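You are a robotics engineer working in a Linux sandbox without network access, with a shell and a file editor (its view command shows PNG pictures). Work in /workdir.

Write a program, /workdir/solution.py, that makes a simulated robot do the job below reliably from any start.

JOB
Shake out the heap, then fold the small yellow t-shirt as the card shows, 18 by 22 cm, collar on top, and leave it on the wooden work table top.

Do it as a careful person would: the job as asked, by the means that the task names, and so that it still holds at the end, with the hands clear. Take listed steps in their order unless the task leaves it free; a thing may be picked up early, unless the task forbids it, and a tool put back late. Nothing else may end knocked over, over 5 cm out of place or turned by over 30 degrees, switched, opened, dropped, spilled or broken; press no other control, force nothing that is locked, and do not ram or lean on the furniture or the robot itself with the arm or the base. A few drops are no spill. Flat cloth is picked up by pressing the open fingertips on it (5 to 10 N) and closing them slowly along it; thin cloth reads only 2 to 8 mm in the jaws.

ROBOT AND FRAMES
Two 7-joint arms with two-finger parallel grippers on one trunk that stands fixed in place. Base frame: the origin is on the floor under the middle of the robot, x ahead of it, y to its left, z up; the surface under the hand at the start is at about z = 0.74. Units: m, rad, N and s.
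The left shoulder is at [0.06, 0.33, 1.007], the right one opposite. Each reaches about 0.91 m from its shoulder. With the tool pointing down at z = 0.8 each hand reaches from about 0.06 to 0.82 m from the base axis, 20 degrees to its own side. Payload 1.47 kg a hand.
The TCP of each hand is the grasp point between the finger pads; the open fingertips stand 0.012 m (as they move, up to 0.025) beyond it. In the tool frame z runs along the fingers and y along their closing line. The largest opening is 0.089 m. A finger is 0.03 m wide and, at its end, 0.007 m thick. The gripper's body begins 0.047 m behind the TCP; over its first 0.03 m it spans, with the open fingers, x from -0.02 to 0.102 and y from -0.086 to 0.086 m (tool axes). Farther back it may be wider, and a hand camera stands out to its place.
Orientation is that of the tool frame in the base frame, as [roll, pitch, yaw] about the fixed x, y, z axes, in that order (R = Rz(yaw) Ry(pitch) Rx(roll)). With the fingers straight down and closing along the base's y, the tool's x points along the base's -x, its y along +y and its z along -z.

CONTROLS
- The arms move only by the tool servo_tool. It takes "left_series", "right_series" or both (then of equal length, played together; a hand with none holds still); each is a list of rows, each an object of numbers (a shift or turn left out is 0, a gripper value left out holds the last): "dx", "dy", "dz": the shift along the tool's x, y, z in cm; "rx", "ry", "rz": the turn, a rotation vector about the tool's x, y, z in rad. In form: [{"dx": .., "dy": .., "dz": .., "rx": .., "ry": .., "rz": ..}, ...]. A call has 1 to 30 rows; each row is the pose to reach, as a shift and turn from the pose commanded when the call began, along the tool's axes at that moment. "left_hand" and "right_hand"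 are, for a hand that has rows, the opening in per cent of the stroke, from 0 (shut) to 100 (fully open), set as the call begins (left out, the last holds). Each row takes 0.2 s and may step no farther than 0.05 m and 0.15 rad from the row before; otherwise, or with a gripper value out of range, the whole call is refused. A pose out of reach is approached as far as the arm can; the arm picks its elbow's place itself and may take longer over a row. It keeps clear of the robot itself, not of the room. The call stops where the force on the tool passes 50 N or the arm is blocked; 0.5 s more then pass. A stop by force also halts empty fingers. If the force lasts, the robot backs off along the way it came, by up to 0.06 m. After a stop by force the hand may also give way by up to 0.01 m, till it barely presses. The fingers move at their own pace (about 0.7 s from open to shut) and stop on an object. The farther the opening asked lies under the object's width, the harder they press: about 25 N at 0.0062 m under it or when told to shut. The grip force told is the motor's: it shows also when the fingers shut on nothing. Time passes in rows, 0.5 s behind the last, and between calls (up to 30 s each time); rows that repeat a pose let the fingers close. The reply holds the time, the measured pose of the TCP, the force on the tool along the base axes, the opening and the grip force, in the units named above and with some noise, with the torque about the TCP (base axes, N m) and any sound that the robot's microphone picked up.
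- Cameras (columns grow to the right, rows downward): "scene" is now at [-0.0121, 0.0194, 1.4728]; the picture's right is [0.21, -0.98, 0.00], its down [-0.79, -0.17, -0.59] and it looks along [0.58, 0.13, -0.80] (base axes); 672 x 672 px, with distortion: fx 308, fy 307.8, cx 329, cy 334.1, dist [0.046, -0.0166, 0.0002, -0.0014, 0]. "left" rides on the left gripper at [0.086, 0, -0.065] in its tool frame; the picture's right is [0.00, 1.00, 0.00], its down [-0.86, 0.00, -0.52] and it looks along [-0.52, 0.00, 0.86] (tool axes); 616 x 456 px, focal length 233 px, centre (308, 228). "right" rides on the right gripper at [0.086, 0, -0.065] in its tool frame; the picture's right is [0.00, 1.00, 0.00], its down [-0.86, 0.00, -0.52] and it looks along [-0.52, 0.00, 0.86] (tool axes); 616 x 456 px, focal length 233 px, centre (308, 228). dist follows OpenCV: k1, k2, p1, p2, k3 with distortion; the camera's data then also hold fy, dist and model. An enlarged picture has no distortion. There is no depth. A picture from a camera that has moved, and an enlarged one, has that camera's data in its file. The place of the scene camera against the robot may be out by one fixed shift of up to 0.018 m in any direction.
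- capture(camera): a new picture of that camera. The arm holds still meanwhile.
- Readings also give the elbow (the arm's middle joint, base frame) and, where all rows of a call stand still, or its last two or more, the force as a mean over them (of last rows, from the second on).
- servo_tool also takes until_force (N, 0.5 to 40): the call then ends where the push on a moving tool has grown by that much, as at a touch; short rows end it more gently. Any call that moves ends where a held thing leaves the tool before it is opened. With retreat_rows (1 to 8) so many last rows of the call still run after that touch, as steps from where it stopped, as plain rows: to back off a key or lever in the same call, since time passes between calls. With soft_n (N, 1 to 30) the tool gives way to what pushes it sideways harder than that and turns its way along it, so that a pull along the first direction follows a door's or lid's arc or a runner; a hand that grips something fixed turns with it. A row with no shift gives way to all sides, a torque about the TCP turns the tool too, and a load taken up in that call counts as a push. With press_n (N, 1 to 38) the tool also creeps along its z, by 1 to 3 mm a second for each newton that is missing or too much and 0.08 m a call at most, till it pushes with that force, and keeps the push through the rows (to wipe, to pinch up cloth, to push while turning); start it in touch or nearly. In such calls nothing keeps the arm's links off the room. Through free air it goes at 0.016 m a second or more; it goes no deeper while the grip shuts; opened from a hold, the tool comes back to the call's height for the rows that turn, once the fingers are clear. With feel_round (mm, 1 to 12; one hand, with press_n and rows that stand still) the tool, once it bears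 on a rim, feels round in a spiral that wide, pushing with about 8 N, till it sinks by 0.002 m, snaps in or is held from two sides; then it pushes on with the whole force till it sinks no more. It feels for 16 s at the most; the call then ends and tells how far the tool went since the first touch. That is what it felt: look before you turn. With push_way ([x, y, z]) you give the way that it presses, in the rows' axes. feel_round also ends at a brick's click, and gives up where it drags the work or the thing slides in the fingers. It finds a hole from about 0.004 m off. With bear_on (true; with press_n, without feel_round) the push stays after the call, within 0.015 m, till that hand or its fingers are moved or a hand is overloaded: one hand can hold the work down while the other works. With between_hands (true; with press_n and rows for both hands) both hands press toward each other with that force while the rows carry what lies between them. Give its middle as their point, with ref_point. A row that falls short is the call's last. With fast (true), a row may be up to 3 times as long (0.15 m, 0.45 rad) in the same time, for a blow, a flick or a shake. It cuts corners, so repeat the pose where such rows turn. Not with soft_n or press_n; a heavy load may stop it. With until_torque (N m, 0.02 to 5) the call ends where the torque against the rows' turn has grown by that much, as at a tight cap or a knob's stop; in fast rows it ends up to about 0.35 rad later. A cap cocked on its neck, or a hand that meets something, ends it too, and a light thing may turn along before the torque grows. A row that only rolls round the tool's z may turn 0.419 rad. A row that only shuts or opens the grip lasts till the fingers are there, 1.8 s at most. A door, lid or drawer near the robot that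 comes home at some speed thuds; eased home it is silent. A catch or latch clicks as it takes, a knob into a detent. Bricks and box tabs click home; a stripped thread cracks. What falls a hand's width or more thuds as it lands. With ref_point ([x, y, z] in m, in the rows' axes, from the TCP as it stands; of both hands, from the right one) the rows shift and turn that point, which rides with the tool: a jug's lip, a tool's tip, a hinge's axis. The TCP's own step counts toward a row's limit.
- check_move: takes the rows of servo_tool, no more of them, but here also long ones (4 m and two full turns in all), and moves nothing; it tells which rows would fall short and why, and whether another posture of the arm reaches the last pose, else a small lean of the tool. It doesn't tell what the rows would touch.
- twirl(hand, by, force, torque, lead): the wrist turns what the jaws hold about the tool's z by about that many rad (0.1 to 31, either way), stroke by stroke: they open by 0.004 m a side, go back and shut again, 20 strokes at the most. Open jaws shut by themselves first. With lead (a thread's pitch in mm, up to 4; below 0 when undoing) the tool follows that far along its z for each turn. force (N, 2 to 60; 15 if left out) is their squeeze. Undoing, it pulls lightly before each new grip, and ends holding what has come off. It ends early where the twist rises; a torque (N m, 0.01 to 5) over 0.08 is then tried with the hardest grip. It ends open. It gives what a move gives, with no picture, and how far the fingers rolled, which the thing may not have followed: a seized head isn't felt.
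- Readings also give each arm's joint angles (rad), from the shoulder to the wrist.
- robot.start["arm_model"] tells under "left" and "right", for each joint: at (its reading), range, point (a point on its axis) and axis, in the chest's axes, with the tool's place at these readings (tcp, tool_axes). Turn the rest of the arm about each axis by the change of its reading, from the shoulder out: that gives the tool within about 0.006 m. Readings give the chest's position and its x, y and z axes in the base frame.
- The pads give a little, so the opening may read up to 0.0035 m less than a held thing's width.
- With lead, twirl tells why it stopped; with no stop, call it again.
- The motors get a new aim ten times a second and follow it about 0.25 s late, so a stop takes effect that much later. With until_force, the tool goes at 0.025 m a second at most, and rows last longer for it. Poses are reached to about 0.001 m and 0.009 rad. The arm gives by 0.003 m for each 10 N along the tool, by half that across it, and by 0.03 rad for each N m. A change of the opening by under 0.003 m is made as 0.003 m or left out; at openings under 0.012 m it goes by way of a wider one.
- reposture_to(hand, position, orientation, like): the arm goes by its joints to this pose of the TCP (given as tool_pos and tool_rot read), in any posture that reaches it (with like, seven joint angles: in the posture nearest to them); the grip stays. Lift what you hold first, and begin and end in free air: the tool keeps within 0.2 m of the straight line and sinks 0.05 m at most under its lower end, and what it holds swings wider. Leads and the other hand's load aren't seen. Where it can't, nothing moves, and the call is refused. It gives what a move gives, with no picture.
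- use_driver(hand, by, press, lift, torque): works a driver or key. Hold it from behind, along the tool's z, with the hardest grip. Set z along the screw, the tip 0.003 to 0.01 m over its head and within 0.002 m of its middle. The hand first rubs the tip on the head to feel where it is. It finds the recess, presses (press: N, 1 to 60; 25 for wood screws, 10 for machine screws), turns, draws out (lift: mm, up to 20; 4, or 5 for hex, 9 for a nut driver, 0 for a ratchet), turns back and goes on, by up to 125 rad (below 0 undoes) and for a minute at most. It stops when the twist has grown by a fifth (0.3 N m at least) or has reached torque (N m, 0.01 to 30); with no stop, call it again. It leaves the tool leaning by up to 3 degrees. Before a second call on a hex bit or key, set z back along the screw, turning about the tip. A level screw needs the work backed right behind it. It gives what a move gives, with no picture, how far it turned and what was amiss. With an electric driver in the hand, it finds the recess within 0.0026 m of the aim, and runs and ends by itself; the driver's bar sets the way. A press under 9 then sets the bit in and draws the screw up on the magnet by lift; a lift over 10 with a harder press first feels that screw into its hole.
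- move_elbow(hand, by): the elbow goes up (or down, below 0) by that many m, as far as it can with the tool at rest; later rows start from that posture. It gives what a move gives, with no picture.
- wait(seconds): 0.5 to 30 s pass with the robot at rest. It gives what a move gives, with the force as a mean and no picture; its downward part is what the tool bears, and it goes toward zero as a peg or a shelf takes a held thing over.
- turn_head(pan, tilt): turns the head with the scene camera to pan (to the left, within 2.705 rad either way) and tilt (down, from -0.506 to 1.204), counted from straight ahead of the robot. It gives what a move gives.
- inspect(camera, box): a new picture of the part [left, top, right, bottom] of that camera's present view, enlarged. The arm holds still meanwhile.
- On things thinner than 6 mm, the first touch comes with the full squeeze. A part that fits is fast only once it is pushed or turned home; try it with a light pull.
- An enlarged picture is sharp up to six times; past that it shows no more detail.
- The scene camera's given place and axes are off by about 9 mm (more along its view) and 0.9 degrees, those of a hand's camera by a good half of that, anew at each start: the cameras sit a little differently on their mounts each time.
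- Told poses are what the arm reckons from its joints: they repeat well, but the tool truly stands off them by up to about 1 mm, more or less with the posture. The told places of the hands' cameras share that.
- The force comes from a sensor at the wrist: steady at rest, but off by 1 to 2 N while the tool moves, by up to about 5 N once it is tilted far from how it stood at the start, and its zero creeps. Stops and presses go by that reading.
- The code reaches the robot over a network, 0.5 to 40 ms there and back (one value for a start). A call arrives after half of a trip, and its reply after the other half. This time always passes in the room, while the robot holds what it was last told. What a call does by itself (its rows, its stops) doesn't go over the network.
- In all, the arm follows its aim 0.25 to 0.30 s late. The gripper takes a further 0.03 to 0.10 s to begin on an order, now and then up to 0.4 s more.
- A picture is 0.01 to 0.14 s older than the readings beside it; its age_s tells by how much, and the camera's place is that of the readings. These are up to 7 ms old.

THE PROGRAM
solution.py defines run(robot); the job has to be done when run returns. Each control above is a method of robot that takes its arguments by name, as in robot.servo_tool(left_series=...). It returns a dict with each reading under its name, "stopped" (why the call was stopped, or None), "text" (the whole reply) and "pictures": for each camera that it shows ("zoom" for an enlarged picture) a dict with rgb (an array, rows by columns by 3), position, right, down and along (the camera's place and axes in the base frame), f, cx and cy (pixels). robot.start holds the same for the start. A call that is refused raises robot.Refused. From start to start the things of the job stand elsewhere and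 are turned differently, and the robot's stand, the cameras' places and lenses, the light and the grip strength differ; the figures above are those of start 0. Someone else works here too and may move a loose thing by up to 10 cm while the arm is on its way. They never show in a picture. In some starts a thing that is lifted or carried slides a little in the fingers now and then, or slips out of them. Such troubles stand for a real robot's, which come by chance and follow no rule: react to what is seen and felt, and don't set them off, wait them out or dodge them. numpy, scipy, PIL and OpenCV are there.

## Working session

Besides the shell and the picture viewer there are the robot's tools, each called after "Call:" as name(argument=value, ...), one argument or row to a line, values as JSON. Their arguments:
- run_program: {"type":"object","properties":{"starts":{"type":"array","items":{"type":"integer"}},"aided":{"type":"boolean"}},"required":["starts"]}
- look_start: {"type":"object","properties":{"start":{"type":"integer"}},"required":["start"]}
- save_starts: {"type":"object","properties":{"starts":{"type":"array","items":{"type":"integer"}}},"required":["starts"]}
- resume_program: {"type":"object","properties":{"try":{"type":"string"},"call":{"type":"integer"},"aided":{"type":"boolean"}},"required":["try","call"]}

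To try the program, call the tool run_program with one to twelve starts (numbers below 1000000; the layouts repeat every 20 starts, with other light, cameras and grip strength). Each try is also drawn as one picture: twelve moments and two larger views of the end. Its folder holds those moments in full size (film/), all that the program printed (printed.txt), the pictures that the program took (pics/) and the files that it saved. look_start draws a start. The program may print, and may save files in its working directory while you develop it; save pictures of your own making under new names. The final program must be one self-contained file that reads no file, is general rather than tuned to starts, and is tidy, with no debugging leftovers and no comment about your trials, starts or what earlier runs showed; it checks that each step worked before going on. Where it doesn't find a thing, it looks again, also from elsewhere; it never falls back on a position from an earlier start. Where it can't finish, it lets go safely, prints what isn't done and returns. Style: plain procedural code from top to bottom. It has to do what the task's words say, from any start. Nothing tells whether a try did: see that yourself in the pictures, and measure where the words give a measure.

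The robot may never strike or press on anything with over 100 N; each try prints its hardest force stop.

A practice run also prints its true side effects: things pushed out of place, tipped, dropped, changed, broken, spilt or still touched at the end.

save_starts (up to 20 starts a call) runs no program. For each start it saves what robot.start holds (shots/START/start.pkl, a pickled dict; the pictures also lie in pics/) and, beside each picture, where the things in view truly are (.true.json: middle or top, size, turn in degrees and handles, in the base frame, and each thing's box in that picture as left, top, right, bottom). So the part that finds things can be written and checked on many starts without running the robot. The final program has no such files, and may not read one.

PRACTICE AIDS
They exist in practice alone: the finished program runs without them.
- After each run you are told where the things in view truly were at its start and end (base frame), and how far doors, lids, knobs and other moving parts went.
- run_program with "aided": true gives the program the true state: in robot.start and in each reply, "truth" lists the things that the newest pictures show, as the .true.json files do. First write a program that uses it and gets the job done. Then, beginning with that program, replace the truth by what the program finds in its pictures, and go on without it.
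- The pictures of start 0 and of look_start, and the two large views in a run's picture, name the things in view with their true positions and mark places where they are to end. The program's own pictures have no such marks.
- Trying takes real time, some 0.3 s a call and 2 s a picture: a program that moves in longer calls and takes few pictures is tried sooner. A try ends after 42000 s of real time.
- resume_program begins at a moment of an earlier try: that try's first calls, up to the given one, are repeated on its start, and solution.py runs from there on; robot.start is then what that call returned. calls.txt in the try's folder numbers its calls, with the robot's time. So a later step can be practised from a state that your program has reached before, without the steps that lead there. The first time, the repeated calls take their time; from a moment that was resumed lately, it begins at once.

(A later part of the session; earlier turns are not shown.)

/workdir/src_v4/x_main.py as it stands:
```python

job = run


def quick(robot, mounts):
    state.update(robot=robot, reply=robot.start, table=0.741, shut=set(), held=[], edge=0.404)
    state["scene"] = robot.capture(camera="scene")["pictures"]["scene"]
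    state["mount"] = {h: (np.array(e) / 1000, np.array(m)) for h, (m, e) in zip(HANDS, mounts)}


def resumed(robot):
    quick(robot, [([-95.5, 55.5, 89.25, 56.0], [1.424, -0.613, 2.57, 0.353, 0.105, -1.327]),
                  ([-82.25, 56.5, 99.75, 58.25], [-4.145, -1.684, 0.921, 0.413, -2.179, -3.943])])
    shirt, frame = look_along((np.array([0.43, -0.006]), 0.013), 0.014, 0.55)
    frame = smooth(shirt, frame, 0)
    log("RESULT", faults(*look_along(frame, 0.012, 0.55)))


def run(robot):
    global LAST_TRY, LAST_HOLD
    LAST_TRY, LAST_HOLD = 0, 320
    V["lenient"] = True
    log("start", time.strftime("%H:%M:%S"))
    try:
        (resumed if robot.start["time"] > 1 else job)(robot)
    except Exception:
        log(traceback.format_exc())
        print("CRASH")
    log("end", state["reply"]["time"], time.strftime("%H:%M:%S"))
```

```bash
cd /workdir/src; wc -l *.py; cat mk.sh; cat d_fold.py
```

```text
  262 a_base.py
  226 b_see.py
  301 c_spread.py
  301 d_fold.py
   89 dev_tools.py
   31 x_both.py
   36 x_foldtest.py
   16 x_main.py
   33 x_pat.py
   36 x_tmp.py
 1331 total
#!/bin/bash
# mk.sh main-file: builds a development solution.py
cd /workdir/src; cat a_base.py b_see.py c_spread.py d_fold.py dev_tools.py "$@" > ../solution.py; python3 -m py_compile ../solution.py


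# ---------------------------------------------------------------- measuring the flat shirt

def local(points, frame):
    """Points as (along, across) in frame = (origin, angle)."""
    return (points - frame[0]) @ np.array([way(frame[1]), across(way(frame[1]))]).T


def world(point, frame):
    return frame[0] + point[0] * way(frame[1]) + point[1] * across(way(frame[1]))


def border(shirt, frame, axis, side, stations):
    """How far the shirt reaches along one axis of the frame, to one side, at stations on the other axis."""
    points = local(shirt["outline"], frame)
    reach = [points[abs(points[:, 1 - axis] - s) < 0.003, axis] * side for s in stations]
    if sum(len(r) > 0 for r in reach) < 0.7 * len(reach):
        raise Trouble("an edge of the shirt is not where it should be")
    return side * np.array([r.max() + CELL / 2 if len(r) else np.nan for r in reach])


def side_line(shirt, frame, side, length):
    """Slope and offset of the line that most of a side edge lies on, and how far the rest stands out from it."""
    stations = np.arange(0.03, length, 0.01)
    values = border(shirt, frame, 1, side, stations)
    line = least_squares(lambda p: np.nan_to_num(np.polyval(p, stations) - values), (0.0, np.nanmedian(values)),
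                         loss="soft_l1", f_scale=0.002).x
    return line, np.nanmax((values - np.polyval(line, stations)) * side)


def near_end(shirt, frame, v=0.0, spread=0.07):
    return np.nanmedian(border(shirt, frame, 0, -1, v + np.linspace(-spread, spread, 9)))


def far_end(shirt, frame):
    return np.nanmax(border(shirt, frame, 0, 1, np.arange(-0.07, 0.071, 0.005)))


def squared(shirt, frame, line):
    """The frame laid along this line, with its origin at the near end of the shirt."""
    frame = world((0, line[1]), frame), frame[1] + np.arctan(line[0])
    return world((near_end(shirt, frame), 0), frame), frame[1]


def centred(shirt, frame, length):
    """The frame laid midway between the side edges, and the widths at both ends of that length."""
    left, right = (side_line(shirt, frame, side, length)[0] for side in (1, -1))
    return squared(shirt, frame, (left + right) / 2), np.polyval(left - right, (0, length))


# ---------------------------------------------------------------- folding

def arc(start, end, rise, share):
    """A point on the way of a fold, which leaves start and comes down on end."""
    return start + (end - start) * (1 - np.cos(np.pi * share)) / 2 + UP * rise * np.sin(np.pi * share)


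def check(good, fault):
    if not good:
        log("FAULT", fault)  #dev
        if V.get("lenient"): return  #dev
        raise Trouble(fault)


def fold_side(shirt, frame, deeper, side, crease):
    """Take the sleeve and the hem corner of one side and lay them in, over a crease given as a line."""
    far_hand, near_hand = HANDS if side > 0 else HANDS[::-1]
    points = local(shirt["outline"], frame) * (1, side)
    sleeve = points[points[:, 1] > points[:, 1].max() - 0.006].mean(0)
    check(abs(sleeve - PLACES["sleeve"]).max() < 0.08, "a sleeve does not lie out flat")
    stations = {near_hand: near_end(shirt, frame, 0.125 * side, 0.015) + 0.018,
                far_hand: np.clip(sleeve[0] + 0.002, 0.32, 0.345)}
    spots, ends, rises = {}, {}, {}
    for hand, u in stations.items():
        jaws = side * np.nanmean(border(shirt, frame, 1, side, u + np.array([-0.008, 0, 0.008]))) - INSET - deeper
        jaws -= 0.005 * (hand == near_hand)
        width = side * np.polyval(crease, u)
        spots[hand] = world((u, side * jaws), frame)
        end = (u + 0.004, side * (2 * width - jaws + (0.028 if hand == near_hand else 0.025)))
        ends[hand] = at(world(end, frame), 0.022 if hand == near_hand or side < 0 else 0.028)
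        rises[hand] = 0.55 * (jaws - DRAW - width)
        log("   side", hand, "u", u, "jaws", jaws, "width", width)  #dev
    for lean in (0.08, 0.2, 0.3, 0.4):
        poses = {hand: pinch_pose(hand, spots[hand], frame[1], lean if hand == near_hand else 0.08) for hand in HANDS}
        if gap(hover(poses, 0.055)) > 0.125:
            break
    mark("side", shirt, [p[0] for p in poses.values()] + list(ends.values())); log("   lean", lean)  #dev
    pinch(poses, approach=0.055)
    starts = {hand: tip(hand) for hand in HANDS}
    sweep = -side * across(way(frame[1])) * 0.04
    stations = []
    for share in np.linspace(0, 1, 10)[1:]:
        points = {hand: arc(starts[hand], ends[hand], rises[hand], share) for hand in HANDS}
        turned = min(2 * share, 1)
        swing = (1 - turned) * lean * way(frame[1]) + turned * 0.64 * way(azimuth(near_hand, points[near_hand]))
        tilt = down(frame[1], np.linalg.norm(swing), angle_of(swing))
        ahead = pose(far_hand, points[far_hand] + np.append(sweep, 0) * share, frame[1], 0.08, frame[1])[1]
        stations.append({near_hand: (points[near_hand], tilt), far_hand: (points[far_hand], ahead)})
    travel(stations[:4], 0.047)
    travel(stations[4:], 0.047)
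    report("  folded")  #dev
    let_go(45, sweep)
    travel([{far_hand: pose(far_hand, tip(far_hand) + (0, 0.18 * side, 0.02), frame[1])},
            {near_hand: pose(near_hand, tip(near_hand), frame[1], 0.1)}], 0.1, fast=True)
    report("  away")  #dev


def fold_right(shirt, frame, deeper):
    """The first side in."""
    frame, widths = centred(shirt, frame, 0.22)
    state["body"] = widths.mean()
    sizes("flat", shirt, frame, 0.44)  #dev
    fold_side(shirt, frame, deeper, -1, (0, -STRIP / 2))
    return frame


def fold_left(shirt, frame, deeper):
    """The other side in, over a crease at the card's width from the first."""
    frame = squared(shirt, frame, side_line(shirt, frame, 1, 0.22)[0] - (0, state["body"] / 2))
    sizes("one", shirt, frame, 0.44)  #dev
    crease, stray = side_line(shirt, frame, -1, 0.40)
    log("   crease", np.polyval(crease, (0, 0.4)), stray)  #dev
    check(max(abs(np.polyval(crease, (0, 0.4)) + STRIP / 2)) < 0.02 and stray < STRAY, "the first side lies askew")
    fold_side(shirt, frame, deeper, 1, crease + (0, STRIP))
    return frame


def close_pair(frame, u, height, lean=0.0, v=0.0, span=SPAN):
    """Both hands side by side across the strip, closing along it, with their cameras turned outward."""
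    poses = {}
    for hand in HANDS:
        point, heading = at(world((u, v + span / 2 * SIDE[hand]), frame), height), frame[1] + SIDE[hand] * np.pi / 2
        for forward in np.arange(lean, 1.0, 0.02):
            swing = forward * way(frame[1]) - 0.1 * way(heading)
            axes = down(heading, np.linalg.norm(swing), angle_of(swing))
            if reaches(hand, point + (0.008, 0, 0), axes):
                break
        poses[hand] = point, axes
    return poses


def table_edge(frame):
    return (state["edge"] - frame[0][0]) / np.cos(frame[1])


def fold_hem(shirt, frame, deeper):
    """Take the hem in both hands, draw the shirt nearer and lay the hem up to the collar."""
    frame, widths = centred(shirt, frame, 0.40)
    sizes("two", shirt, frame, 0.44)  #dev
    log("   widths", widths)  #dev
    check(max(abs(widths - (WIDTH + STRIP) / 2)) < LEEWAY, "the sides are not folded in to the right width")
    check(all(side_line(shirt, frame, side, 0.40)[1] < STRAY for side in (1, -1)), "a sleeve sticks out")
    hem = np.mean([near_end(shirt, frame, side * SPAN / 2, 0.008) for side in (1, -1)])
    deeper += 0.005
    pinch(close_pair(frame, hem + INSET + deeper, 0.004, 0.08), thickness=0.002)
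    edge = table_edge(frame)
    travel([close_pair(frame, u, height) for u, height in
            ((hem, 0.03), (edge - 0.075, 0.19), (edge + 0.03, 0.17), (edge + 0.11, 0.14))])
    held = combine([plan_view(hand, 0.006) for hand in HANDS])
    if held: mark("midway", held); log("   collar seen", far_end(held, frame) - edge)  #dev
    check(held and 0.2 < far_end(held, frame) - edge < 0.32, "the collar is not where it should be")
    end = far_end(held, frame) - CREEP - BITE - deeper
    travel([close_pair(frame, end - back, height) for back, height in ((0.05, 0.09), (0.012, 0.052), (0, 0.032))], 0.035)
    report("  folded")  #dev
    let_go(45, way(frame[1]) * 0.035)
    return frame


def turn_over(shirt, frame, deeper):
    """Take all layers at the open end, let the folded shirt hang and lay it down on its other face."""
    frame, widths = centred(shirt, frame, 0.19)
    end, edge = far_end(shirt, frame), table_edge(frame)
    sizes("three", shirt, frame, 0.22)  #dev
    log("   widths", widths, "length", end)  #dev
    check(abs(end - LENGTH - CREEP / 2) < 0.02 and max(abs(widths - WIDTH)) < 0.02, "the hem does not lie at the collar")
    span = WIDTH - 0.046
    pinch(close_pair(frame, end - 0.051 - deeper / 2, 0.01, -0.1, span=span), 56, 10, 0.006)
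    travel([close_pair(frame, u, height, lean, span=span) for u, height, lean in
            ((end - 0.048, 0.05, 0), (end - 0.035, 0.16, 0.15), (edge + 0.3, 0.24, 0.4), (edge + 0.38, 0.23, 0.6))])
    report("  hanging")  #dev
    shot(at((0.74, 0), 0.13), 0.19, "hanging")  #dev
    V["high"], V["sweep"] = [(0.022, 0.035), (0.04, 0.035), (0.022, 0.07), (0.04, 0.07)][V["k"] % 4]  #dev
    log("   VARIANT", V["high"], V["sweep"])  #dev
    travel([close_pair(frame, edge + u, height, 0.4, span=span) for u, height in
            ((0.37, 0.17), (0.28, 0.09), (0.205, 0.018 + V["high"]), (0.175, V["high"]))], 0.04)
    report("  turned")  #dev
    let_go(55, -way(frame[1]) * V["sweep"])
    return frame


def stroke(shirt, frame, deeper):
    """Stroke the collar out lightly, away from the crease."""
    frame, _ = centred(shirt, frame, 0.19)
    sizes("four", shirt, frame, 0.22)  #dev
    log("   widths", _, "length", far_end(shirt, frame), "rosette", local(shirt["print"], frame).mean(0))  #dev
    check(shows_print(shirt) and abs(far_end(shirt, frame) - LENGTH) < 0.035, "the shirt did not turn over in one piece")
    travel([close_pair(frame, 0.12, 0.1)], 0.1, 20, fast=True)
    travel([close_pair(frame, u, height) for u, height in
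            ((0.12, 0.07), (0.12, 0.033), (0.06, 0.029), (0.0, 0.022), (-0.015, 0.03), (0.0, 0.09))], 0.03)
    report("  stroked")  #dev
    return frame


def pat(shirt, frame, deeper):
    """Pat the folded shirt flat, from the crease to the collar."""
    frame, widths = centred(shirt, frame, 0.19)
    end = far_end(shirt, frame)
    sizes("five", shirt, frame, 0.22)  #dev
    log("   widths", widths, "length", end, "rosette", local(shirt["print"], frame).mean(0))  #dev
    check(abs(end - LENGTH) < 0.022 and max(abs(widths - WIDTH)) < 0.022, "its size is off")
    stations = []
    for u in np.linspace(end - 0.038, 0.035, 4):
        slant = 0.015 * abs(close_pair(frame, u, 0.0)["left"][1][2, 1])
        stations += [close_pair(frame, u, height + slant, v=v) for v in (0, SPAN / 2)
                     for height in (0.06, 0.025, 0.008, 0.008, 0.008, 0.06)]
    travel([close_pair(frame, end - 0.038, 0.1)], 0.1, 35, fast=True)
    travel(stations)
    return frame


def faults(shirt, frame):
    """What is amiss with the folded shirt, measured against the card."""
    frame, widths = centred(shirt, frame, 0.19)
    stations = np.linspace(-0.07, 0.07, 8)
    crease, ends = border(shirt, frame, 0, 1, stations), border(shirt, frame, 0, -1, stations)
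    length = np.nanmax(crease) - np.nanmin(ends)
    stray = max(side_line(shirt, frame, side, 0.19)[1] for side in (1, -1))
    rosette = local(shirt["print"], frame).mean(0) if shows_print(shirt) else np.zeros(2)
    sizes("end", shirt, frame, 0.22)  #dev
    log("   END widths", widths, "length", length, "stray", stray, "skew", np.ptp(crease), "rosette", rosette)  #dev
    print("The folded shirt measures %.1f by %.1f cm." % (widths.mean() * 100, length * 100))
    return [fault for good, fault in (
        (max(abs(widths - WIDTH)) < LEEWAY and abs(length - LENGTH) < LEEWAY, "its size is off"),
        (stray < STRAY and np.nanmax(crease) - np.nanmin(crease) < 0.016, "its edges stray"),
        (abs(rosette - ROSETTE).max() < 0.025, "its collar side does not lie smoothly on top")) if not good]


def look_along(frame, height, x):
    """Look again, and move the frame up to the near end of the shirt."""
    shirt = look(height, x)
    return shirt, (world((local(shirt["outline"], frame)[:, 0].min(), 0), frame), frame[1])


def fold(shirt, frame):
    """The steps of the card; each begins by checking the one before, and pinches deeper after a miss."""
    view = 0.005, 0.62
    for step, next_view in ((fold_right, (0.005, 0.62)), (fold_left, (0.008, 0.62)), (fold_hem, (0.012, 0.54)),
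                            (turn_over, (0.014, 0.6)), (stroke, (0.014, 0.6)), (pat, (0.012, 0.6))):
        for deeper in (0.0, 0.007, 0.014):
            try:
                frame = step(shirt, frame, deeper)
                break
            except Missed:
                log("MISSED"); report("  missed")  #dev
                let_go()
                shirt, frame = look_along(frame, *view)
        else:
            raise Trouble("the shirt could not be pinched")
        view = next_view
        shirt, frame = look_along(frame, *view)
    return faults(shirt, frame)


# ---------------------------------------------------------------- the job

def do_job():
    """Spread and fold the shirt, over again while it comes out wrong; gives what is still amiss."""
    get_ready()
    while True:
        shirt, frame = spread()
        try:
            amiss = fold(shirt, frame)
        except Trouble as trouble:
            amiss = [str(trouble)]
            recover()
        log("RESULT", amiss)  #dev
        if not amiss or state["reply"]["time"] > LAST_TRY:
            return amiss
        print("Beginning again:", "; ".join(amiss))
        state["held"] = []


def clear_hands():
    """Put down whatever is still held, and take both hands away from the table."""
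    try:
        if state["shut"]:
            recover()
        travel([{hand: aside(hand) for hand in HANDS}], opening=100)
    except (Trouble, state["robot"].Refused) as trouble:
        print("The hands could not be cleared:", trouble)


def run(robot):
    state.update(robot=robot, reply=robot.start, table=0.74, shut=set(), held=[])
    try:
        amiss = do_job()
    except (Trouble, Stuck, robot.Refused) as trouble:
        amiss = [str(trouble)]
    clear_hands()
    print("Not done: " + "; ".join(amiss) if amiss else "The shirt is folded.")
```

```bash
cd /workdir/src; cat a_base.py; cat x_main.py; cat dev_tools.py
```

```text
"""Shake out a heaped t-shirt and fold it as the card shows: face down, sides in, hem up, turn over."""
from contextlib import suppress

import cv2
import numpy as np
from scipy.optimize import least_squares, minimize
from scipy.spatial.transform import Rotation

HANDS = ("left", "right")
SIDE = {"left": 1.0, "right": -1.0}
UP = np.array([0.0, 0.0, 1.0])
POSTURE = [0.25, -0.1, 0.0, 2.0, 0.0, 1.2, 0.25]    # joint angles with the elbow up and the forearm untwisted
TIP = 0.0245            # how far the nearly shut fingertips stand beyond the TCP
WIDTH, LENGTH = 0.18, 0.22          # the folded size on the card
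LEEWAY, STRAY = 0.015, 0.009        # a little less than the card allows
STRIP = 0.172           # between the side creases, which are round and bulge beyond that
CREEP = 0.036           # the hem is laid this much short, since it creeps on as the shirt is turned over
OPENING = 40            # per cent, for a pinch
INSET = 0.005           # from an edge of the cloth to the middle of the jaws
BITE = 0.022            # cloth that such a pinch takes, from the edge to the inner finger
SPAN = 0.118            # between the hands where they work side by side
DRAW = 0.016            # how far the inner finger draws the cloth along as it shuts
LAST_TRY, LAST_HOLD = 650, 900      # seconds after which no fold is undone, and no spreading goes on

# The plan view of the table: rows run toward the robot, columns to its right.
CELL, FAR, LEFT = 0.002, 0.98, 0.56
GRID = np.stack(np.meshgrid(np.arange(FAR, 0.32, -CELL), np.arange(LEFT, -0.66, -CELL), indexing="ij"), -1)

# The flat shirt: along from the hem, and across from the middle.
HALF = np.array([(0, 0.161), (0.258, 0.161), (0.252, 0.198), (0.335, 0.248), (0.392, 0.172), (0.428, 0.075),
                 (0.443, 0.052), (0.43, 0.015)])
PATTERN = np.vstack([HALF, HALF[::-1] * (1, -1)])
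PLACES = {"hem": (0.0, 0.161), "sleeve": (0.335, 0.248), "shoulder": (0.398, 0.152)}
ROSETTE = (0.15, 0.0)   # the blue of the print, from the collar
MIDDLE = np.array([0.23, 0.0])

state = {}


class Trouble(Exception):
    """A step did not work; the shirt has to be put down and looked at again."""


class Missed(Trouble):
    """A pinch did not take the cloth that it was meant to."""


class Stuck(Exception):
    """The job cannot be finished."""


# ---------------------------------------------------------------- geometry

def unit(v):
    return np.asarray(v, float) / max(np.linalg.norm(v), 1e-9)


def way(angle):
    return np.array([np.cos(angle), np.sin(angle)])


def angle_of(v):
    return float(np.arctan2(v[1], v[0]))


def across(v):
    return np.array([-v[1], v[0]])


def wrap(angle, period=2 * np.pi):
    return (angle + period / 2) % period - period / 2


def at(xy, height):
    return np.array([xy[0], xy[1], state["table"] + height])


def down(heading=0.0, lean=0.0, toward=None):
    """Tool axes: fingers down, camera on the side of heading, fingertips swung by lean to the side of toward."""
    toward = heading if toward is None else toward
    tilt = Rotation.from_rotvec(np.array([np.sin(toward), -np.cos(toward), 0.0]) * lean)
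    return (tilt * Rotation.from_euler("z", heading)).as_matrix() @ np.diag([1.0, -1.0, -1.0])


def shoulder(hand):
    return np.array([0.06, 0.33 * SIDE[hand], 1.007])


def azimuth(hand, point):
    return angle_of(point[:2] - shoulder(hand)[:2])


def reaches(hand, point, axes):
    wrist = point - (0.247 + TIP) * axes[:, 2] - shoulder(hand)
    along = wrist @ axes[:, 2]
    return np.hypot(along, np.linalg.norm(wrist - along * axes[:, 2]) - 0.076) < 0.625


def pose(hand, point, heading, least=0.0, toward=None):
    """The fingertips at point, with the tool leaning no more than the reach asks for."""
    toward = azimuth(hand, point) if toward is None else toward
    for lean in np.arange(least, 1.4, 0.02):
        axes = down(heading, lean, toward)
        if reaches(hand, point, axes):
            break
    return point, axes


def arm_points(hand, point, axes):
    """Points along the forearm, wrist, gripper and camera, with the elbow up."""
    flange = point - (0.247 + TIP) * axes[:, 2]
    back = shoulder(hand) - flange
    wrist = flange + 0.076 * unit(back - (back @ axes[:, 2]) * axes[:, 2])
    line = wrist - shoulder(hand)
    span = min(np.linalg.norm(line), 0.645)
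    along = (0.298 ** 2 - 0.351 ** 2 + span ** 2) / (2 * span)
    lift = unit(UP - unit(line)[2] * unit(line)) * np.sqrt(max(0.298 ** 2 - along ** 2, 0))
    elbow = shoulder(hand) + unit(line) * along + lift
    body = point - 0.1 * axes[:, 2]
    joints = [elbow, wrist, flange, body, body + 0.065 * axes[:, 0]]
    return np.vstack([np.linspace(a, b, 8) for a, b in zip(joints, joints[1:])])


def gap(poses):
    """The least distance between the middle lines of the two arms."""
    left, right = (arm_points(hand, *poses[hand]) for hand in HANDS)
    return np.linalg.norm(left[:, None] - right, axis=-1).min()


# ---------------------------------------------------------------- moving

def axes_of(hand):
    return Rotation.from_euler("xyz", state["reply"][hand + "_tool_rot"]).as_matrix()


def heading_of(hand):
    axes = axes_of(hand)
    return angle_of(axes[:2, 0] - axes[:2, 2] * axes[2, 0] / (axes[2, 2] - 1))


def tip(hand):
    return np.array(state["reply"][hand + "_tool_pos"]) + axes_of(hand)[:, 2] * TIP


def holds(hand):
    return 0.0008 < state["reply"][hand + "_grip_width"] < 0.03 and hand in state["shut"]


def row(hand, point, axes):
    start = axes_of(hand)
    shift = start.T @ (point - axes[:, 2] * TIP - state["reply"][hand + "_tool_pos"]) * 100
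    turn = Rotation.from_matrix(start.T @ axes).as_rotvec()
    return dict(zip(("dx", "dy", "dz", "rx", "ry", "rz"), (round(float(v), 4) for v in (*shift, *turn))))


def play(paths, opening=None, **options):
    """Run the hands through lists of poses; raises Trouble at a stop or where the cloth is lost."""
    if opening is not None:
        state["shut"] = state["shut"] | set(paths) if opening == 0 else state["shut"] - set(paths)
    count = len(next(iter(paths.values())))
    for first in range(0, count, 30):
        call = dict(options)
        for hand, path in paths.items():
            call[hand + "_series"] = [row(hand, *p) for p in path[first:first + 30]]
            if opening is not None:
                call[hand + "_hand"] = opening
        t, t0 = time.time(), state["reply"]["time"]  #dev
        state["reply"] = state["robot"].servo_tool(**call)
        miss = max(np.linalg.norm(tip(h) - paths[h][min(first + 29, count - 1)][0]) for h in paths)  #dev
        log("      servo", min(30, count - first), "rows", round(state["reply"]["time"] - t0, 1), "s", round(time.time() - t), "real", state["reply"]["stopped"] or "", "MISS %.3f" % miss if miss > 0.006 and "press_n" not in options else "", "GAP %.3f" % g if (g := min(gap({h: paths[h][k] if h in paths else (tip(h), axes_of(h)) for h in HANDS}) for k in range(count))) < 0.15 else "")  #dev
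        if state["reply"]["stopped"] and "until_force" not in options:
            raise Trouble("a move was stopped: " + state["reply"]["stopped"])
        if not all(holds(hand) for hand in state["shut"]):
            raise Missed("a pinch took no cloth") if opening == 0 else Trouble("a hand has lost the cloth")


def travel(stations, step=0.045, opening=None, **options):
    """Go through stations (hand: pose, and maybe a step of their own) in straight lines."""
    hands = [hand for hand in HANDS if any(hand in station for station in stations)]
    now = {hand: (tip(hand), axes_of(hand)) for hand in hands}
    paths = {hand: [] for hand in hands}
    for station in stations:
        goal = {hand: station.get(hand, now[hand]) for hand in hands}
        turns = {hand: Rotation.from_matrix(now[hand][1].T @ goal[hand][1]).as_rotvec() for hand in hands}
        count = 1
        for hand in hands:
            far = np.linalg.norm(goal[hand][0] - now[hand][0]) + TIP * np.linalg.norm(turns[hand][:2])
            count = max(count, far / station.get("step", step),
                        np.linalg.norm(turns[hand]) / (0.3 if options.get("fast") else 0.135))
        for share in np.linspace(0, 1, int(np.ceil(count)) + 1)[1:]:
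            for hand in hands:
                point, axes = now[hand]
                paths[hand].append((point + (goal[hand][0] - point) * share,
                                    axes @ Rotation.from_rotvec(turns[hand] * share).as_matrix()))
        now = goal
    play(paths, opening, **options)


def take_posture(hand, point, axes):
    """Go to a pose by the joints, in the usual posture; where there is no way, raise the elbow or go aside."""
    robot = state["robot"]
    for goal, turn in ((point, axes), (point, axes), aside(hand)):
        try:
            state["reply"] = robot.reposture_to(
                hand=hand, position=(goal - turn[:, 2] * TIP).tolist(),
                orientation=Rotation.from_matrix(turn).as_euler("xyz").tolist(), like=POSTURE)
            return
        except robot.Refused:
            log("REFUSED", hand)  #dev
            with suppress(robot.Refused):
                state["reply"] = robot.move_elbow(hand=hand, by=0.15)


def raised(hands, by):
    return {hand: (tip(hand) + UP * by, axes_of(hand)) for hand in hands}


def aside(hand):
    return at((0.40, 0.46 * SIDE[hand]), 0.38), down(0.3 * SIDE[hand])


def pinch_pose(hand, xy, heading, least=0.0):
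    """A pose on the table, closing across heading with level fingertips; turned and leant if the reach asks for it."""
    line = azimuth(hand, xy)
    off = wrap(heading - line, np.pi)
    for share in (1.0, 0.75, 0.5, 0.25, 0.0):
        for lean in np.arange(least, 0.6 if share else 1.0, 0.04):
            axes = down(line + off * share, lean)
            point = at(xy + way(line + off * share) * min(0.01, 0.04 * lean), 0.0)
            if reaches(hand, point + UP * 0.03, axes):
                return point, axes
    return point, axes


def hover(poses, height):
    """The poses with the lowest corner of the fingers that far above them, back along the fingers."""
    return {hand: (point + UP * 0.015 * abs(axes[2, 0]) + (UP - axes[:, 2]) / 2 * height, axes)
            for hand, (point, axes) in poses.items()}


def pinch(poses, opening=OPENING, force=6, thickness=0.0015, approach=0.11):
    """Press the open fingertips on the cloth and shut them along it, on at least that thickness."""
    first = {hand: aside(hand) for hand in HANDS} | hover(poses, approach)
    travel([first], 0.1, opening, fast=True)
    travel([hover(poses, 0.04), dict(hover(poses, 0.008), step=0.03)])
    play({hand: [(tip(hand), axes_of(hand))] * 4 for hand in poses}, press_n=force)
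    report("  pressed")  #dev
    play({hand: [(tip(hand) + axes_of(hand)[:, 0] * 0.0002 * k, axes_of(hand)) for k in (1, 2, 1)]
          for hand in poses}, 0, press_n=force)
    report("  closed")  #dev
    if any(state["reply"][hand + "_grip_width"] < thickness for hand in poses):
        raise Missed("a pinch took too little cloth")


def let_go(opening=55, sweep=(0.0, 0.0)):
    """Open the hands that are shut, stroke the cloth flat with a sweep and draw them up, clear of it."""
    hands = sorted(state["shut"])
    stations = [{hand: (tip(hand) + (UP - axes_of(hand)[:, 2]) / 2 * height + np.append(sweep, 0) * share, axes_of(hand))
                 for hand in hands}
                for height, share in ((0.001, 0), (0.002, 0), (0.003, 0.1), (0.005, 0.5), (0.012, 0.9), (0.05, 1), (0.09, 1))]
    travel(stations, opening=opening)
    report("  released")  #dev

job = run


def run(robot):
    global LAST_TRY, LAST_HOLD
    LAST_TRY, LAST_HOLD = 0, 330
    V["lenient"] = True
    V["k"] = int(np.asarray(robot.start["pictures"]["left"]["rgb"], np.int64).sum() % 4)
    log("start", time.strftime("%H:%M:%S"))
    try:
        job(robot)
    except Exception:
        log(traceback.format_exc())
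        print("CRASH")
    log("end", state["reply"]["time"], time.strftime("%H:%M:%S"))
import time, traceback
LOG = open("log.txt", "w", buffering=1)
V = {}


def log(*a):
    print(*[np.round(x, 3).tolist() if isinstance(x, (np.ndarray, float)) else x for x in a], file=LOG)


def report(tag=""):
    r = state["reply"]
    log(tag, "t", r["time"], *[f"| {h[0]} {np.round(tip(h), 3).tolist()} F {r[h+'_wrist_force']} w {r[h+'_grip_width']}" for h in HANDS])
    log("        Q", r["left_joint angles"], r["right_joint angles"])
    for t in r.get("truth", []):
        if "own_corners" in t:
            log("     T", "H", t["own_corners"][:2], "S", t["own_corners"][2:], "N", t["neck"], "open", t["lies_open"], "top", t["top_z"], {k: v for k, v in t.items() if k not in ("name", "own_corners", "neck", "lies_open", "top_z", "corners", "centre", "box")})


def dump(name, rgb):
    state["n"] = state.get("n", 0) + 1
    cv2.imwrite("d%02d_%s.jpg" % (state["n"], name), np.ascontiguousarray(rgb[..., ::-1]))


def project_scene(picture, points):
    points = np.asarray(points, float) - picture["position"]
    depth = np.maximum(points @ picture["along"], 1e-3)
    x, y = points @ picture["right"] / depth, points @ picture["down"] / depth
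    if picture.get("dist") is not None:
        k1, k2, p1, p2, k3 = picture["dist"]
        r = np.minimum(x * x + y * y, 3)
        gain = 1 + k1 * r + k2 * r * r + k3 * r ** 3
        x, y = x * gain + 2 * p1 * x * y + p2 * (r + 2 * x * x), y * gain + p1 * (r + 2 * y * y) + 2 * p2 * x * y
    return np.stack([x * picture["f"] + picture["cx"], y * picture.get("fy", picture["f"]) + picture["cy"]], -1) - 0.5


def scene_ready():
    try:
        state["reply"] = state["robot"].turn_head(pan=0.0, tilt=0.75)
        state["scene"] = state["robot"].capture(camera="scene")["pictures"]["scene"]
    except Exception as e:
        log("NO HEAD", e)


def shot(centre, half, name):
    if "scene" not in state: return
    pic = state["scene"]
    c = project_scene(pic, centre)
    h = half * pic["f"] / ((np.array(centre) - pic["position"]) @ pic["along"])
    dump(name, state["robot"].inspect(camera="scene", box=[int(b) for b in np.clip([c[0] - h, c[1] - h, c[0] + h, c[1] + h], 0, 672)])["pictures"]["zoom"]["rgb"])


def picture_of(shirt, points=(), fit=None, text=""):
    (a, va), (b, vb) = shirt["views"][:2]
    im = cv2.resize(np.where((((GRID[..., 1] > 0) & va) | ~vb)[..., None], a, b), None, fx=2, fy=2, interpolation=cv2.INTER_CUBIC)
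    px = lambda p: tuple(int(round(v)) for v in ((LEFT - p[1]) / CELL * 2 + 0.5, (FAR - p[0]) / CELL * 2 + 0.5))
    for p in shirt["outline"]:
        im[px(p)[::-1]] = (0, 255, 255)
    if fit is not None:
        e = rim(PATTERN, 0.006)
        for p, d in zip(folded(fit, e), beyond(fit, e)):
            cv2.circle(im, px(p), 1, (255, 0, 255) if d > 0 else (0, 0, 255), -1)
    for p in points:
        cv2.circle(im, px(p), 7, (255, 0, 0), 2)
    for t in state.get("reply", {}).get("truth", []):
        if "own_corners" in t:
            for k, p in zip("HHSSN", t["own_corners"] + [t["neck"]]):
                cv2.circle(im, px(p), 3, (255, 255, 255), -1)
                cv2.putText(im, k, px(p), 0, 0.7, (255, 255, 255), 2)
    im = np.ascontiguousarray(im[:, 180:940])
    cv2.putText(im, text, (5, 22), 0, 0.7, (255, 255, 255), 2)
    return im


def mark(name, shirt, points=(), fit=None, text=""):
    dump(name, picture_of(shirt, points, fit, text))
    np.savez_compressed("m%02d_%s.npz" % (state["n"], name), mask=shirt["mask"], outline=shirt["outline"], ink=shirt["print"])


def sizes(name, shirt, frame, length):
    log("##", name, "frame", frame[0], frame[1])
    mark(name, shirt)
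    shot(at(world((length / 2, 0), frame), 0), length * 0.55 + 0.04, name)
    try:
        st = np.arange(0.01, length, 0.02)
        log("   L", border(shirt, frame, 1, 1, st)); log("   R", border(shirt, frame, 1, -1, st))
        st = np.arange(-0.08, 0.081, 0.02)
        log("   near", border(shirt, frame, 0, -1, st)); log("   far", border(shirt, frame, 0, 1, st))
    except Trouble:
        pass
```

```bash
cd /workdir/src; cat b_see.py
```

```text
# ---------------------------------------------------------------- seeing

def project(picture, points):
    points = np.asarray(points, float) - picture["position"]
    depth = np.maximum(points @ picture["along"], 1e-3)
    slopes = np.stack([points @ picture["right"] / depth, points @ picture["down"] / depth], -1)
    return slopes * picture["f"] + (picture["cx"] - 0.5, picture["cy"] - 0.5)


def yellow(rgb):
    r, g, b = np.moveaxis(cv2.GaussianBlur(rgb.astype(np.float32), (0, 0), 0.7), -1, 0)
    return (g - b > 0.30 * (r + 6)) & (g - b > 0.52 * (r - b)) & (r > 0.9 * g)


def blue(rgb):
    r, g, b = np.moveaxis(cv2.GaussianBlur(rgb.astype(np.float32), (0, 0), 0.7), -1, 0)
    return (b > 1.25 * r + 4) & (b > 1.2 * g + 3)


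def finger_marks(rgb):
    """The innermost column and the top row of each open finger in a hand camera's picture."""
    bright = cv2.resize(rgb[235:345, 160:456].max(-1).astype(np.float32), None, fx=4, fy=4,
                        interpolation=cv2.INTER_CUBIC)
    marks = []
    for part, side in ((bright[:, :592], -1), (bright[:, :591:-1], 1)):
        part = cv2.GaussianBlur(part, (0, 0), 2)
        dark = part < (np.percentile(part, 5) + np.percentile(part, 50)) / 2
        _, labels, sizes, _ = cv2.connectedComponentsWithStats(dark.astype(np.uint8))
        finger = labels == 1 + np.argmax(sizes[1:, 4])
        top = np.argmax(finger.sum(1) >= 16)
        inner = np.argmax(finger[top:top + 240].sum(0)[::-1] >= 16)
        marks += [side * inner / 4, 7 + top / 4]
    return np.array(marks)


def mount_error(picture):
    """How the camera sits on its mount (shift and turn in its own axes), from where it sees its fingers."""
    marks = finger_marks(picture["rgb"])
    corners = np.array([(-0.0444, 0.044, 0.1146), (-0.047, 0.02327, 0.1025),
                        (0.0444, 0.044, 0.1146), (0.047, 0.02327, 0.1025)])

    def misfit(error):
        seen = Rotation.from_rotvec(error[3:]).inv().apply(corners - error[:3])
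        pixels = seen[range(4), [0, 1, 0, 1]] / seen[:, 2] * picture["f"]
        return np.r_[(pixels - marks) / 0.7, error[:3] / 0.0035, error[3:] / 0.005]

    fit = least_squares(misfit, np.zeros(6))
    log("   mount", marks, fit.x * 1000, fit.cost)  #dev
    return (fit.x, marks) if fit.cost < 16 else None


def plan_view(hand, height):
    """A hand camera's picture laid on the plane at that height over the table, and where it is valid."""
    picture = dict(state["robot"].capture(camera=hand)["pictures"][hand])
    error, marks = state["mount"][hand]
    axes = np.stack([picture["right"], picture["down"], picture["along"]], 1)
    picture["position"] = picture["position"] + axes @ error[:3]
    picture["right"], picture["down"], picture["along"] = (axes @ Rotation.from_rotvec(error[3:]).as_matrix()).T
    pixels = project(picture, np.dstack([GRID, np.full(GRID.shape[:2], state["table"] + height)]))
    u, v = np.moveaxis(pixels.astype(np.float32), -1, 0)
    x, y = u - picture["cx"], v - picture["cy"]
    free = y < min(marks[1], marks[3]) - 5
    if hand not in state["shut"]:
        free |= (x > marks[0] + 6) & (x < marks[2] - 6) & (y < 150)
    return cv2.remap(picture["rgb"], u, v, cv2.INTER_LINEAR), free & (abs(x) < picture["cx"] - 2) & (v > 1)


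def lookout(x=0.62, y=0.0, lean=0.33):
    return {hand: pose(hand, at((x, y + 0.15 * SIDE[hand]), 0.36), 0.0, lean, 0.0) for hand in HANDS}


def go_and_rest(station):
    travel([station], 0.1, 100, fast=True)
    for hand, (point, axes) in station.items():
        joints = state["reply"][hand + "_joint angles"]
        if max(abs(joints[2]), abs(joints[4])) > 0.7 or np.linalg.norm(tip(hand) - point) > 0.02:
            log("REPOSTURE", hand, joints)  #dev
            take_posture(hand, point, axes)
    travel([station])


def biggest(mask):
    """The largest patch of a mask, filled, with its outline on the table; None if there is none to speak of."""
    mask = cv2.morphologyEx(mask.astype(np.uint8), cv2.MORPH_OPEN, np.ones((3, 3)))
    mask = cv2.morphologyEx(mask, cv2.MORPH_CLOSE, np.ones((5, 5)))
    contours = cv2.findContours(mask, cv2.RETR_EXTERNAL, cv2.CHAIN_APPROX_NONE)[0]
    contour = max(contours, key=cv2.contourArea, default=None)
    if contour is None or cv2.contourArea(contour) * CELL ** 2 < 0.006:
        return None
    return cv2.drawContours(np.zeros_like(mask), [contour], 0, 1, -1) > 0, GRID[contour[:, 0, 1], contour[:, 0, 0]]


def combine(views):
    """The shirt as all views that see a place agree on it: its mask, outline and the blue of its print."""
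    cloth = np.any([valid for _, valid in views], 0)
    for rgb, valid in views:
        near = cv2.dilate(yellow(rgb).astype(np.uint8), np.ones((21, 21))) > 0
        ink = cv2.dilate((blue(rgb) & near).astype(np.uint8), np.ones((3, 3))) > 0
        cloth &= yellow(rgb) | ink | ~valid
    found = biggest(cloth)
    if found is None:
        return None
    ink = np.any([blue(rgb) & valid for rgb, valid in views], 0) & found[0]
    return {"mask": found[0], "outline": found[1], "area": found[0].sum() * CELL ** 2, "print": GRID[ink],
            "views": views}


def look(height=0.005, x=0.62):
    """Find the shirt from above with both hand cameras; from further places too if it isn't there."""
    for y in (0.0, 0.15, -0.15):
        go_and_rest(lookout(x, y))
        shirt = combine([plan_view(hand, height) for hand in HANDS])
        if shirt:
            report("look")  #dev
            return shirt
    raise Stuck("the shirt is not to be seen on the table")


def shows_print(shirt):
    return len(shirt["print"]) * CELL ** 2 > 0.00008


def front_edge(views):
    """Where the table top begins, seen as the sharpest rise in brightness ahead of the robot."""
    rows = (GRID[:, 0, 0] < 0.55)
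    rises = []
    for rgb, valid in views:
        red = np.log(rgb[..., 0] + 8.0)
        usable = valid & ~yellow(rgb) & (abs(GRID[..., 1]) < 0.3)
        rises.append(np.where(np.roll(usable, 2, 0) & np.roll(usable, -2, 0),
                              np.roll(red, 2, 0) - np.roll(red, -2, 0), 0)[rows][:-2])
    return float(GRID[rows, 0, 0][np.argmax(np.hstack(rises).sum(1))])


# ---------------------------------------------------------------- the shirt's pattern, folded over once

def rim(polygon, spacing=0.01):
    return np.vstack([np.linspace(a, b, int(np.linalg.norm(b - a) / spacing) + 1, endpoint=False)
                      for a, b in zip(polygon, np.roll(polygon, -1, 0))])


def beyond(fit, points):
    """How far points of the pattern lie beyond the crease of fit = (x, y, turn, crease angle, crease offset)."""
    return (np.asarray(points) - MIDDLE) @ way(fit[3]) - fit[4]


def placed(fit, points):
    return fit[:2] + (np.asarray(points) - MIDDLE) @ np.array([way(fit[2]), across(way(fit[2]))])


def folded(fit, points):
    """Where points of the pattern lie on the table."""
    return placed(fit, points - 2 * np.maximum(beyond(fit, points), 0)[..., None] * way(fit[3]))


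def drawn(fit, edge, shrink=2):
    depth = beyond(fit, edge)[:, None]
    picture = np.zeros((GRID.shape[0] // shrink, GRID.shape[1] // shrink), np.uint8)
    for shift in (np.maximum(depth, 0), depth + np.maximum(depth, 0)) if depth.max() > 0 else (0 * depth,):
        cells = ((FAR, LEFT) - placed(fit, edge - shift * way(fit[3])))[:, ::-1] / CELL / shrink
        cv2.fillPoly(picture, [np.round(cells * 16).astype(np.int32)], 1, shift=4)
    return picture


def signature(mask, shrink=2):
    """The middle of a shape and how far it reaches from there in 72 directions."""
    points = GRID[::shrink, ::shrink][:mask.shape[0], :mask.shape[1]][mask > 0]
    centre = points.mean(0)
    offsets = points - centre
    reach = np.zeros(72)
    sectors = np.round(np.arctan2(offsets[:, 1], offsets[:, 0]) / (np.pi / 36)).astype(int) % 72
    np.maximum.at(reach, sectors, np.linalg.norm(offsets, axis=1))
    return centre, reach


def fit_pattern(shirt):
    """The place and single crease of the pattern that best explain the outline, and the share they explain."""
    edge = rim(PATTERN)
    if "shapes" not in state:
        creases = [(0.0, 0.4)] + [(a, d) for a in np.arange(36) * np.pi / 18 for d in np.arange(0, 0.2, 0.02)]
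        state["shapes"] = [(crease, *signature(drawn(np.array([0.65, 0, 0, *crease]), edge))) for crease in creases]
    mask = shirt["mask"][::2, ::2][:GRID.shape[0] // 2, :GRID.shape[1] // 2].astype(np.uint8)
    centre, reach = signature(mask)
    turned = np.array([np.roll(reach, -k) for k in range(72)])
    guesses = []
    for crease, middle, shape in state["shapes"]:
        errors = np.abs(turned - shape).mean(1)
        turn = np.argmin(errors) * np.pi / 36
        origin = centre + ((0.65, 0) - middle) @ np.array([way(turn), across(way(turn))])
        guesses.append((errors.min(), np.array([*origin, turn, *crease])))
    guesses.sort(key=lambda guess: guess[0])
    starts = []
    for _, fit in guesses:
        if all(abs(wrap(fit[2] - s[2])) > 0.4 or abs(wrap(fit[3] - s[3])) > 0.4 for s in starts):
            starts.append(fit)
        if len(starts) == 7:
            break

    def unexplained(fit):
        model = drawn(fit, edge)
        return cv2.countNonZero(model ^ mask) / cv2.countNonZero(model | mask)

    steps = np.vstack([np.zeros(5), np.diag([0.015, 0.015, 0.08, 0.15, 0.02])])
    results = [minimize(unexplained, fit, method="Nelder-Mead",
                        options={"initial_simplex": fit + steps, "maxfev": 220}) for fit in starts]
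    best = min(results, key=lambda result: result.fun)
    state["others"] = sorted((round(1 - r.fun, 3), np.round(r.x[2:], 2).tolist()) for r in results)[::-1]  #dev
    return best.x, 1 - best.fun


def nearest(outline, point):
    return outline[np.argmin(np.linalg.norm(outline - point, axis=1))]


def free_place(shirt, fit, name, side):
    """A named place of the pattern on the outline, if it is seen there with no other part of the shirt on it."""
    place = np.array(PLACES[name]) * (1, side)
    point = folded(fit, place)
    cloth = np.vstack([MIDDLE + (rim(PATTERN) - MIDDLE) * share for share in np.linspace(0.1, 1, 16)])
    foreign = folded(fit, cloth[np.linalg.norm(cloth - place, axis=1) > 0.09])
    seen = nearest(shirt["outline"], point)
    if beyond(fit, place) > 0.025 or np.linalg.norm(foreign - point, axis=1).min() < 0.028:
        return None
    return seen if np.linalg.norm(seen - point) < (0.02 if name == "shoulder" else 0.03) else None
```

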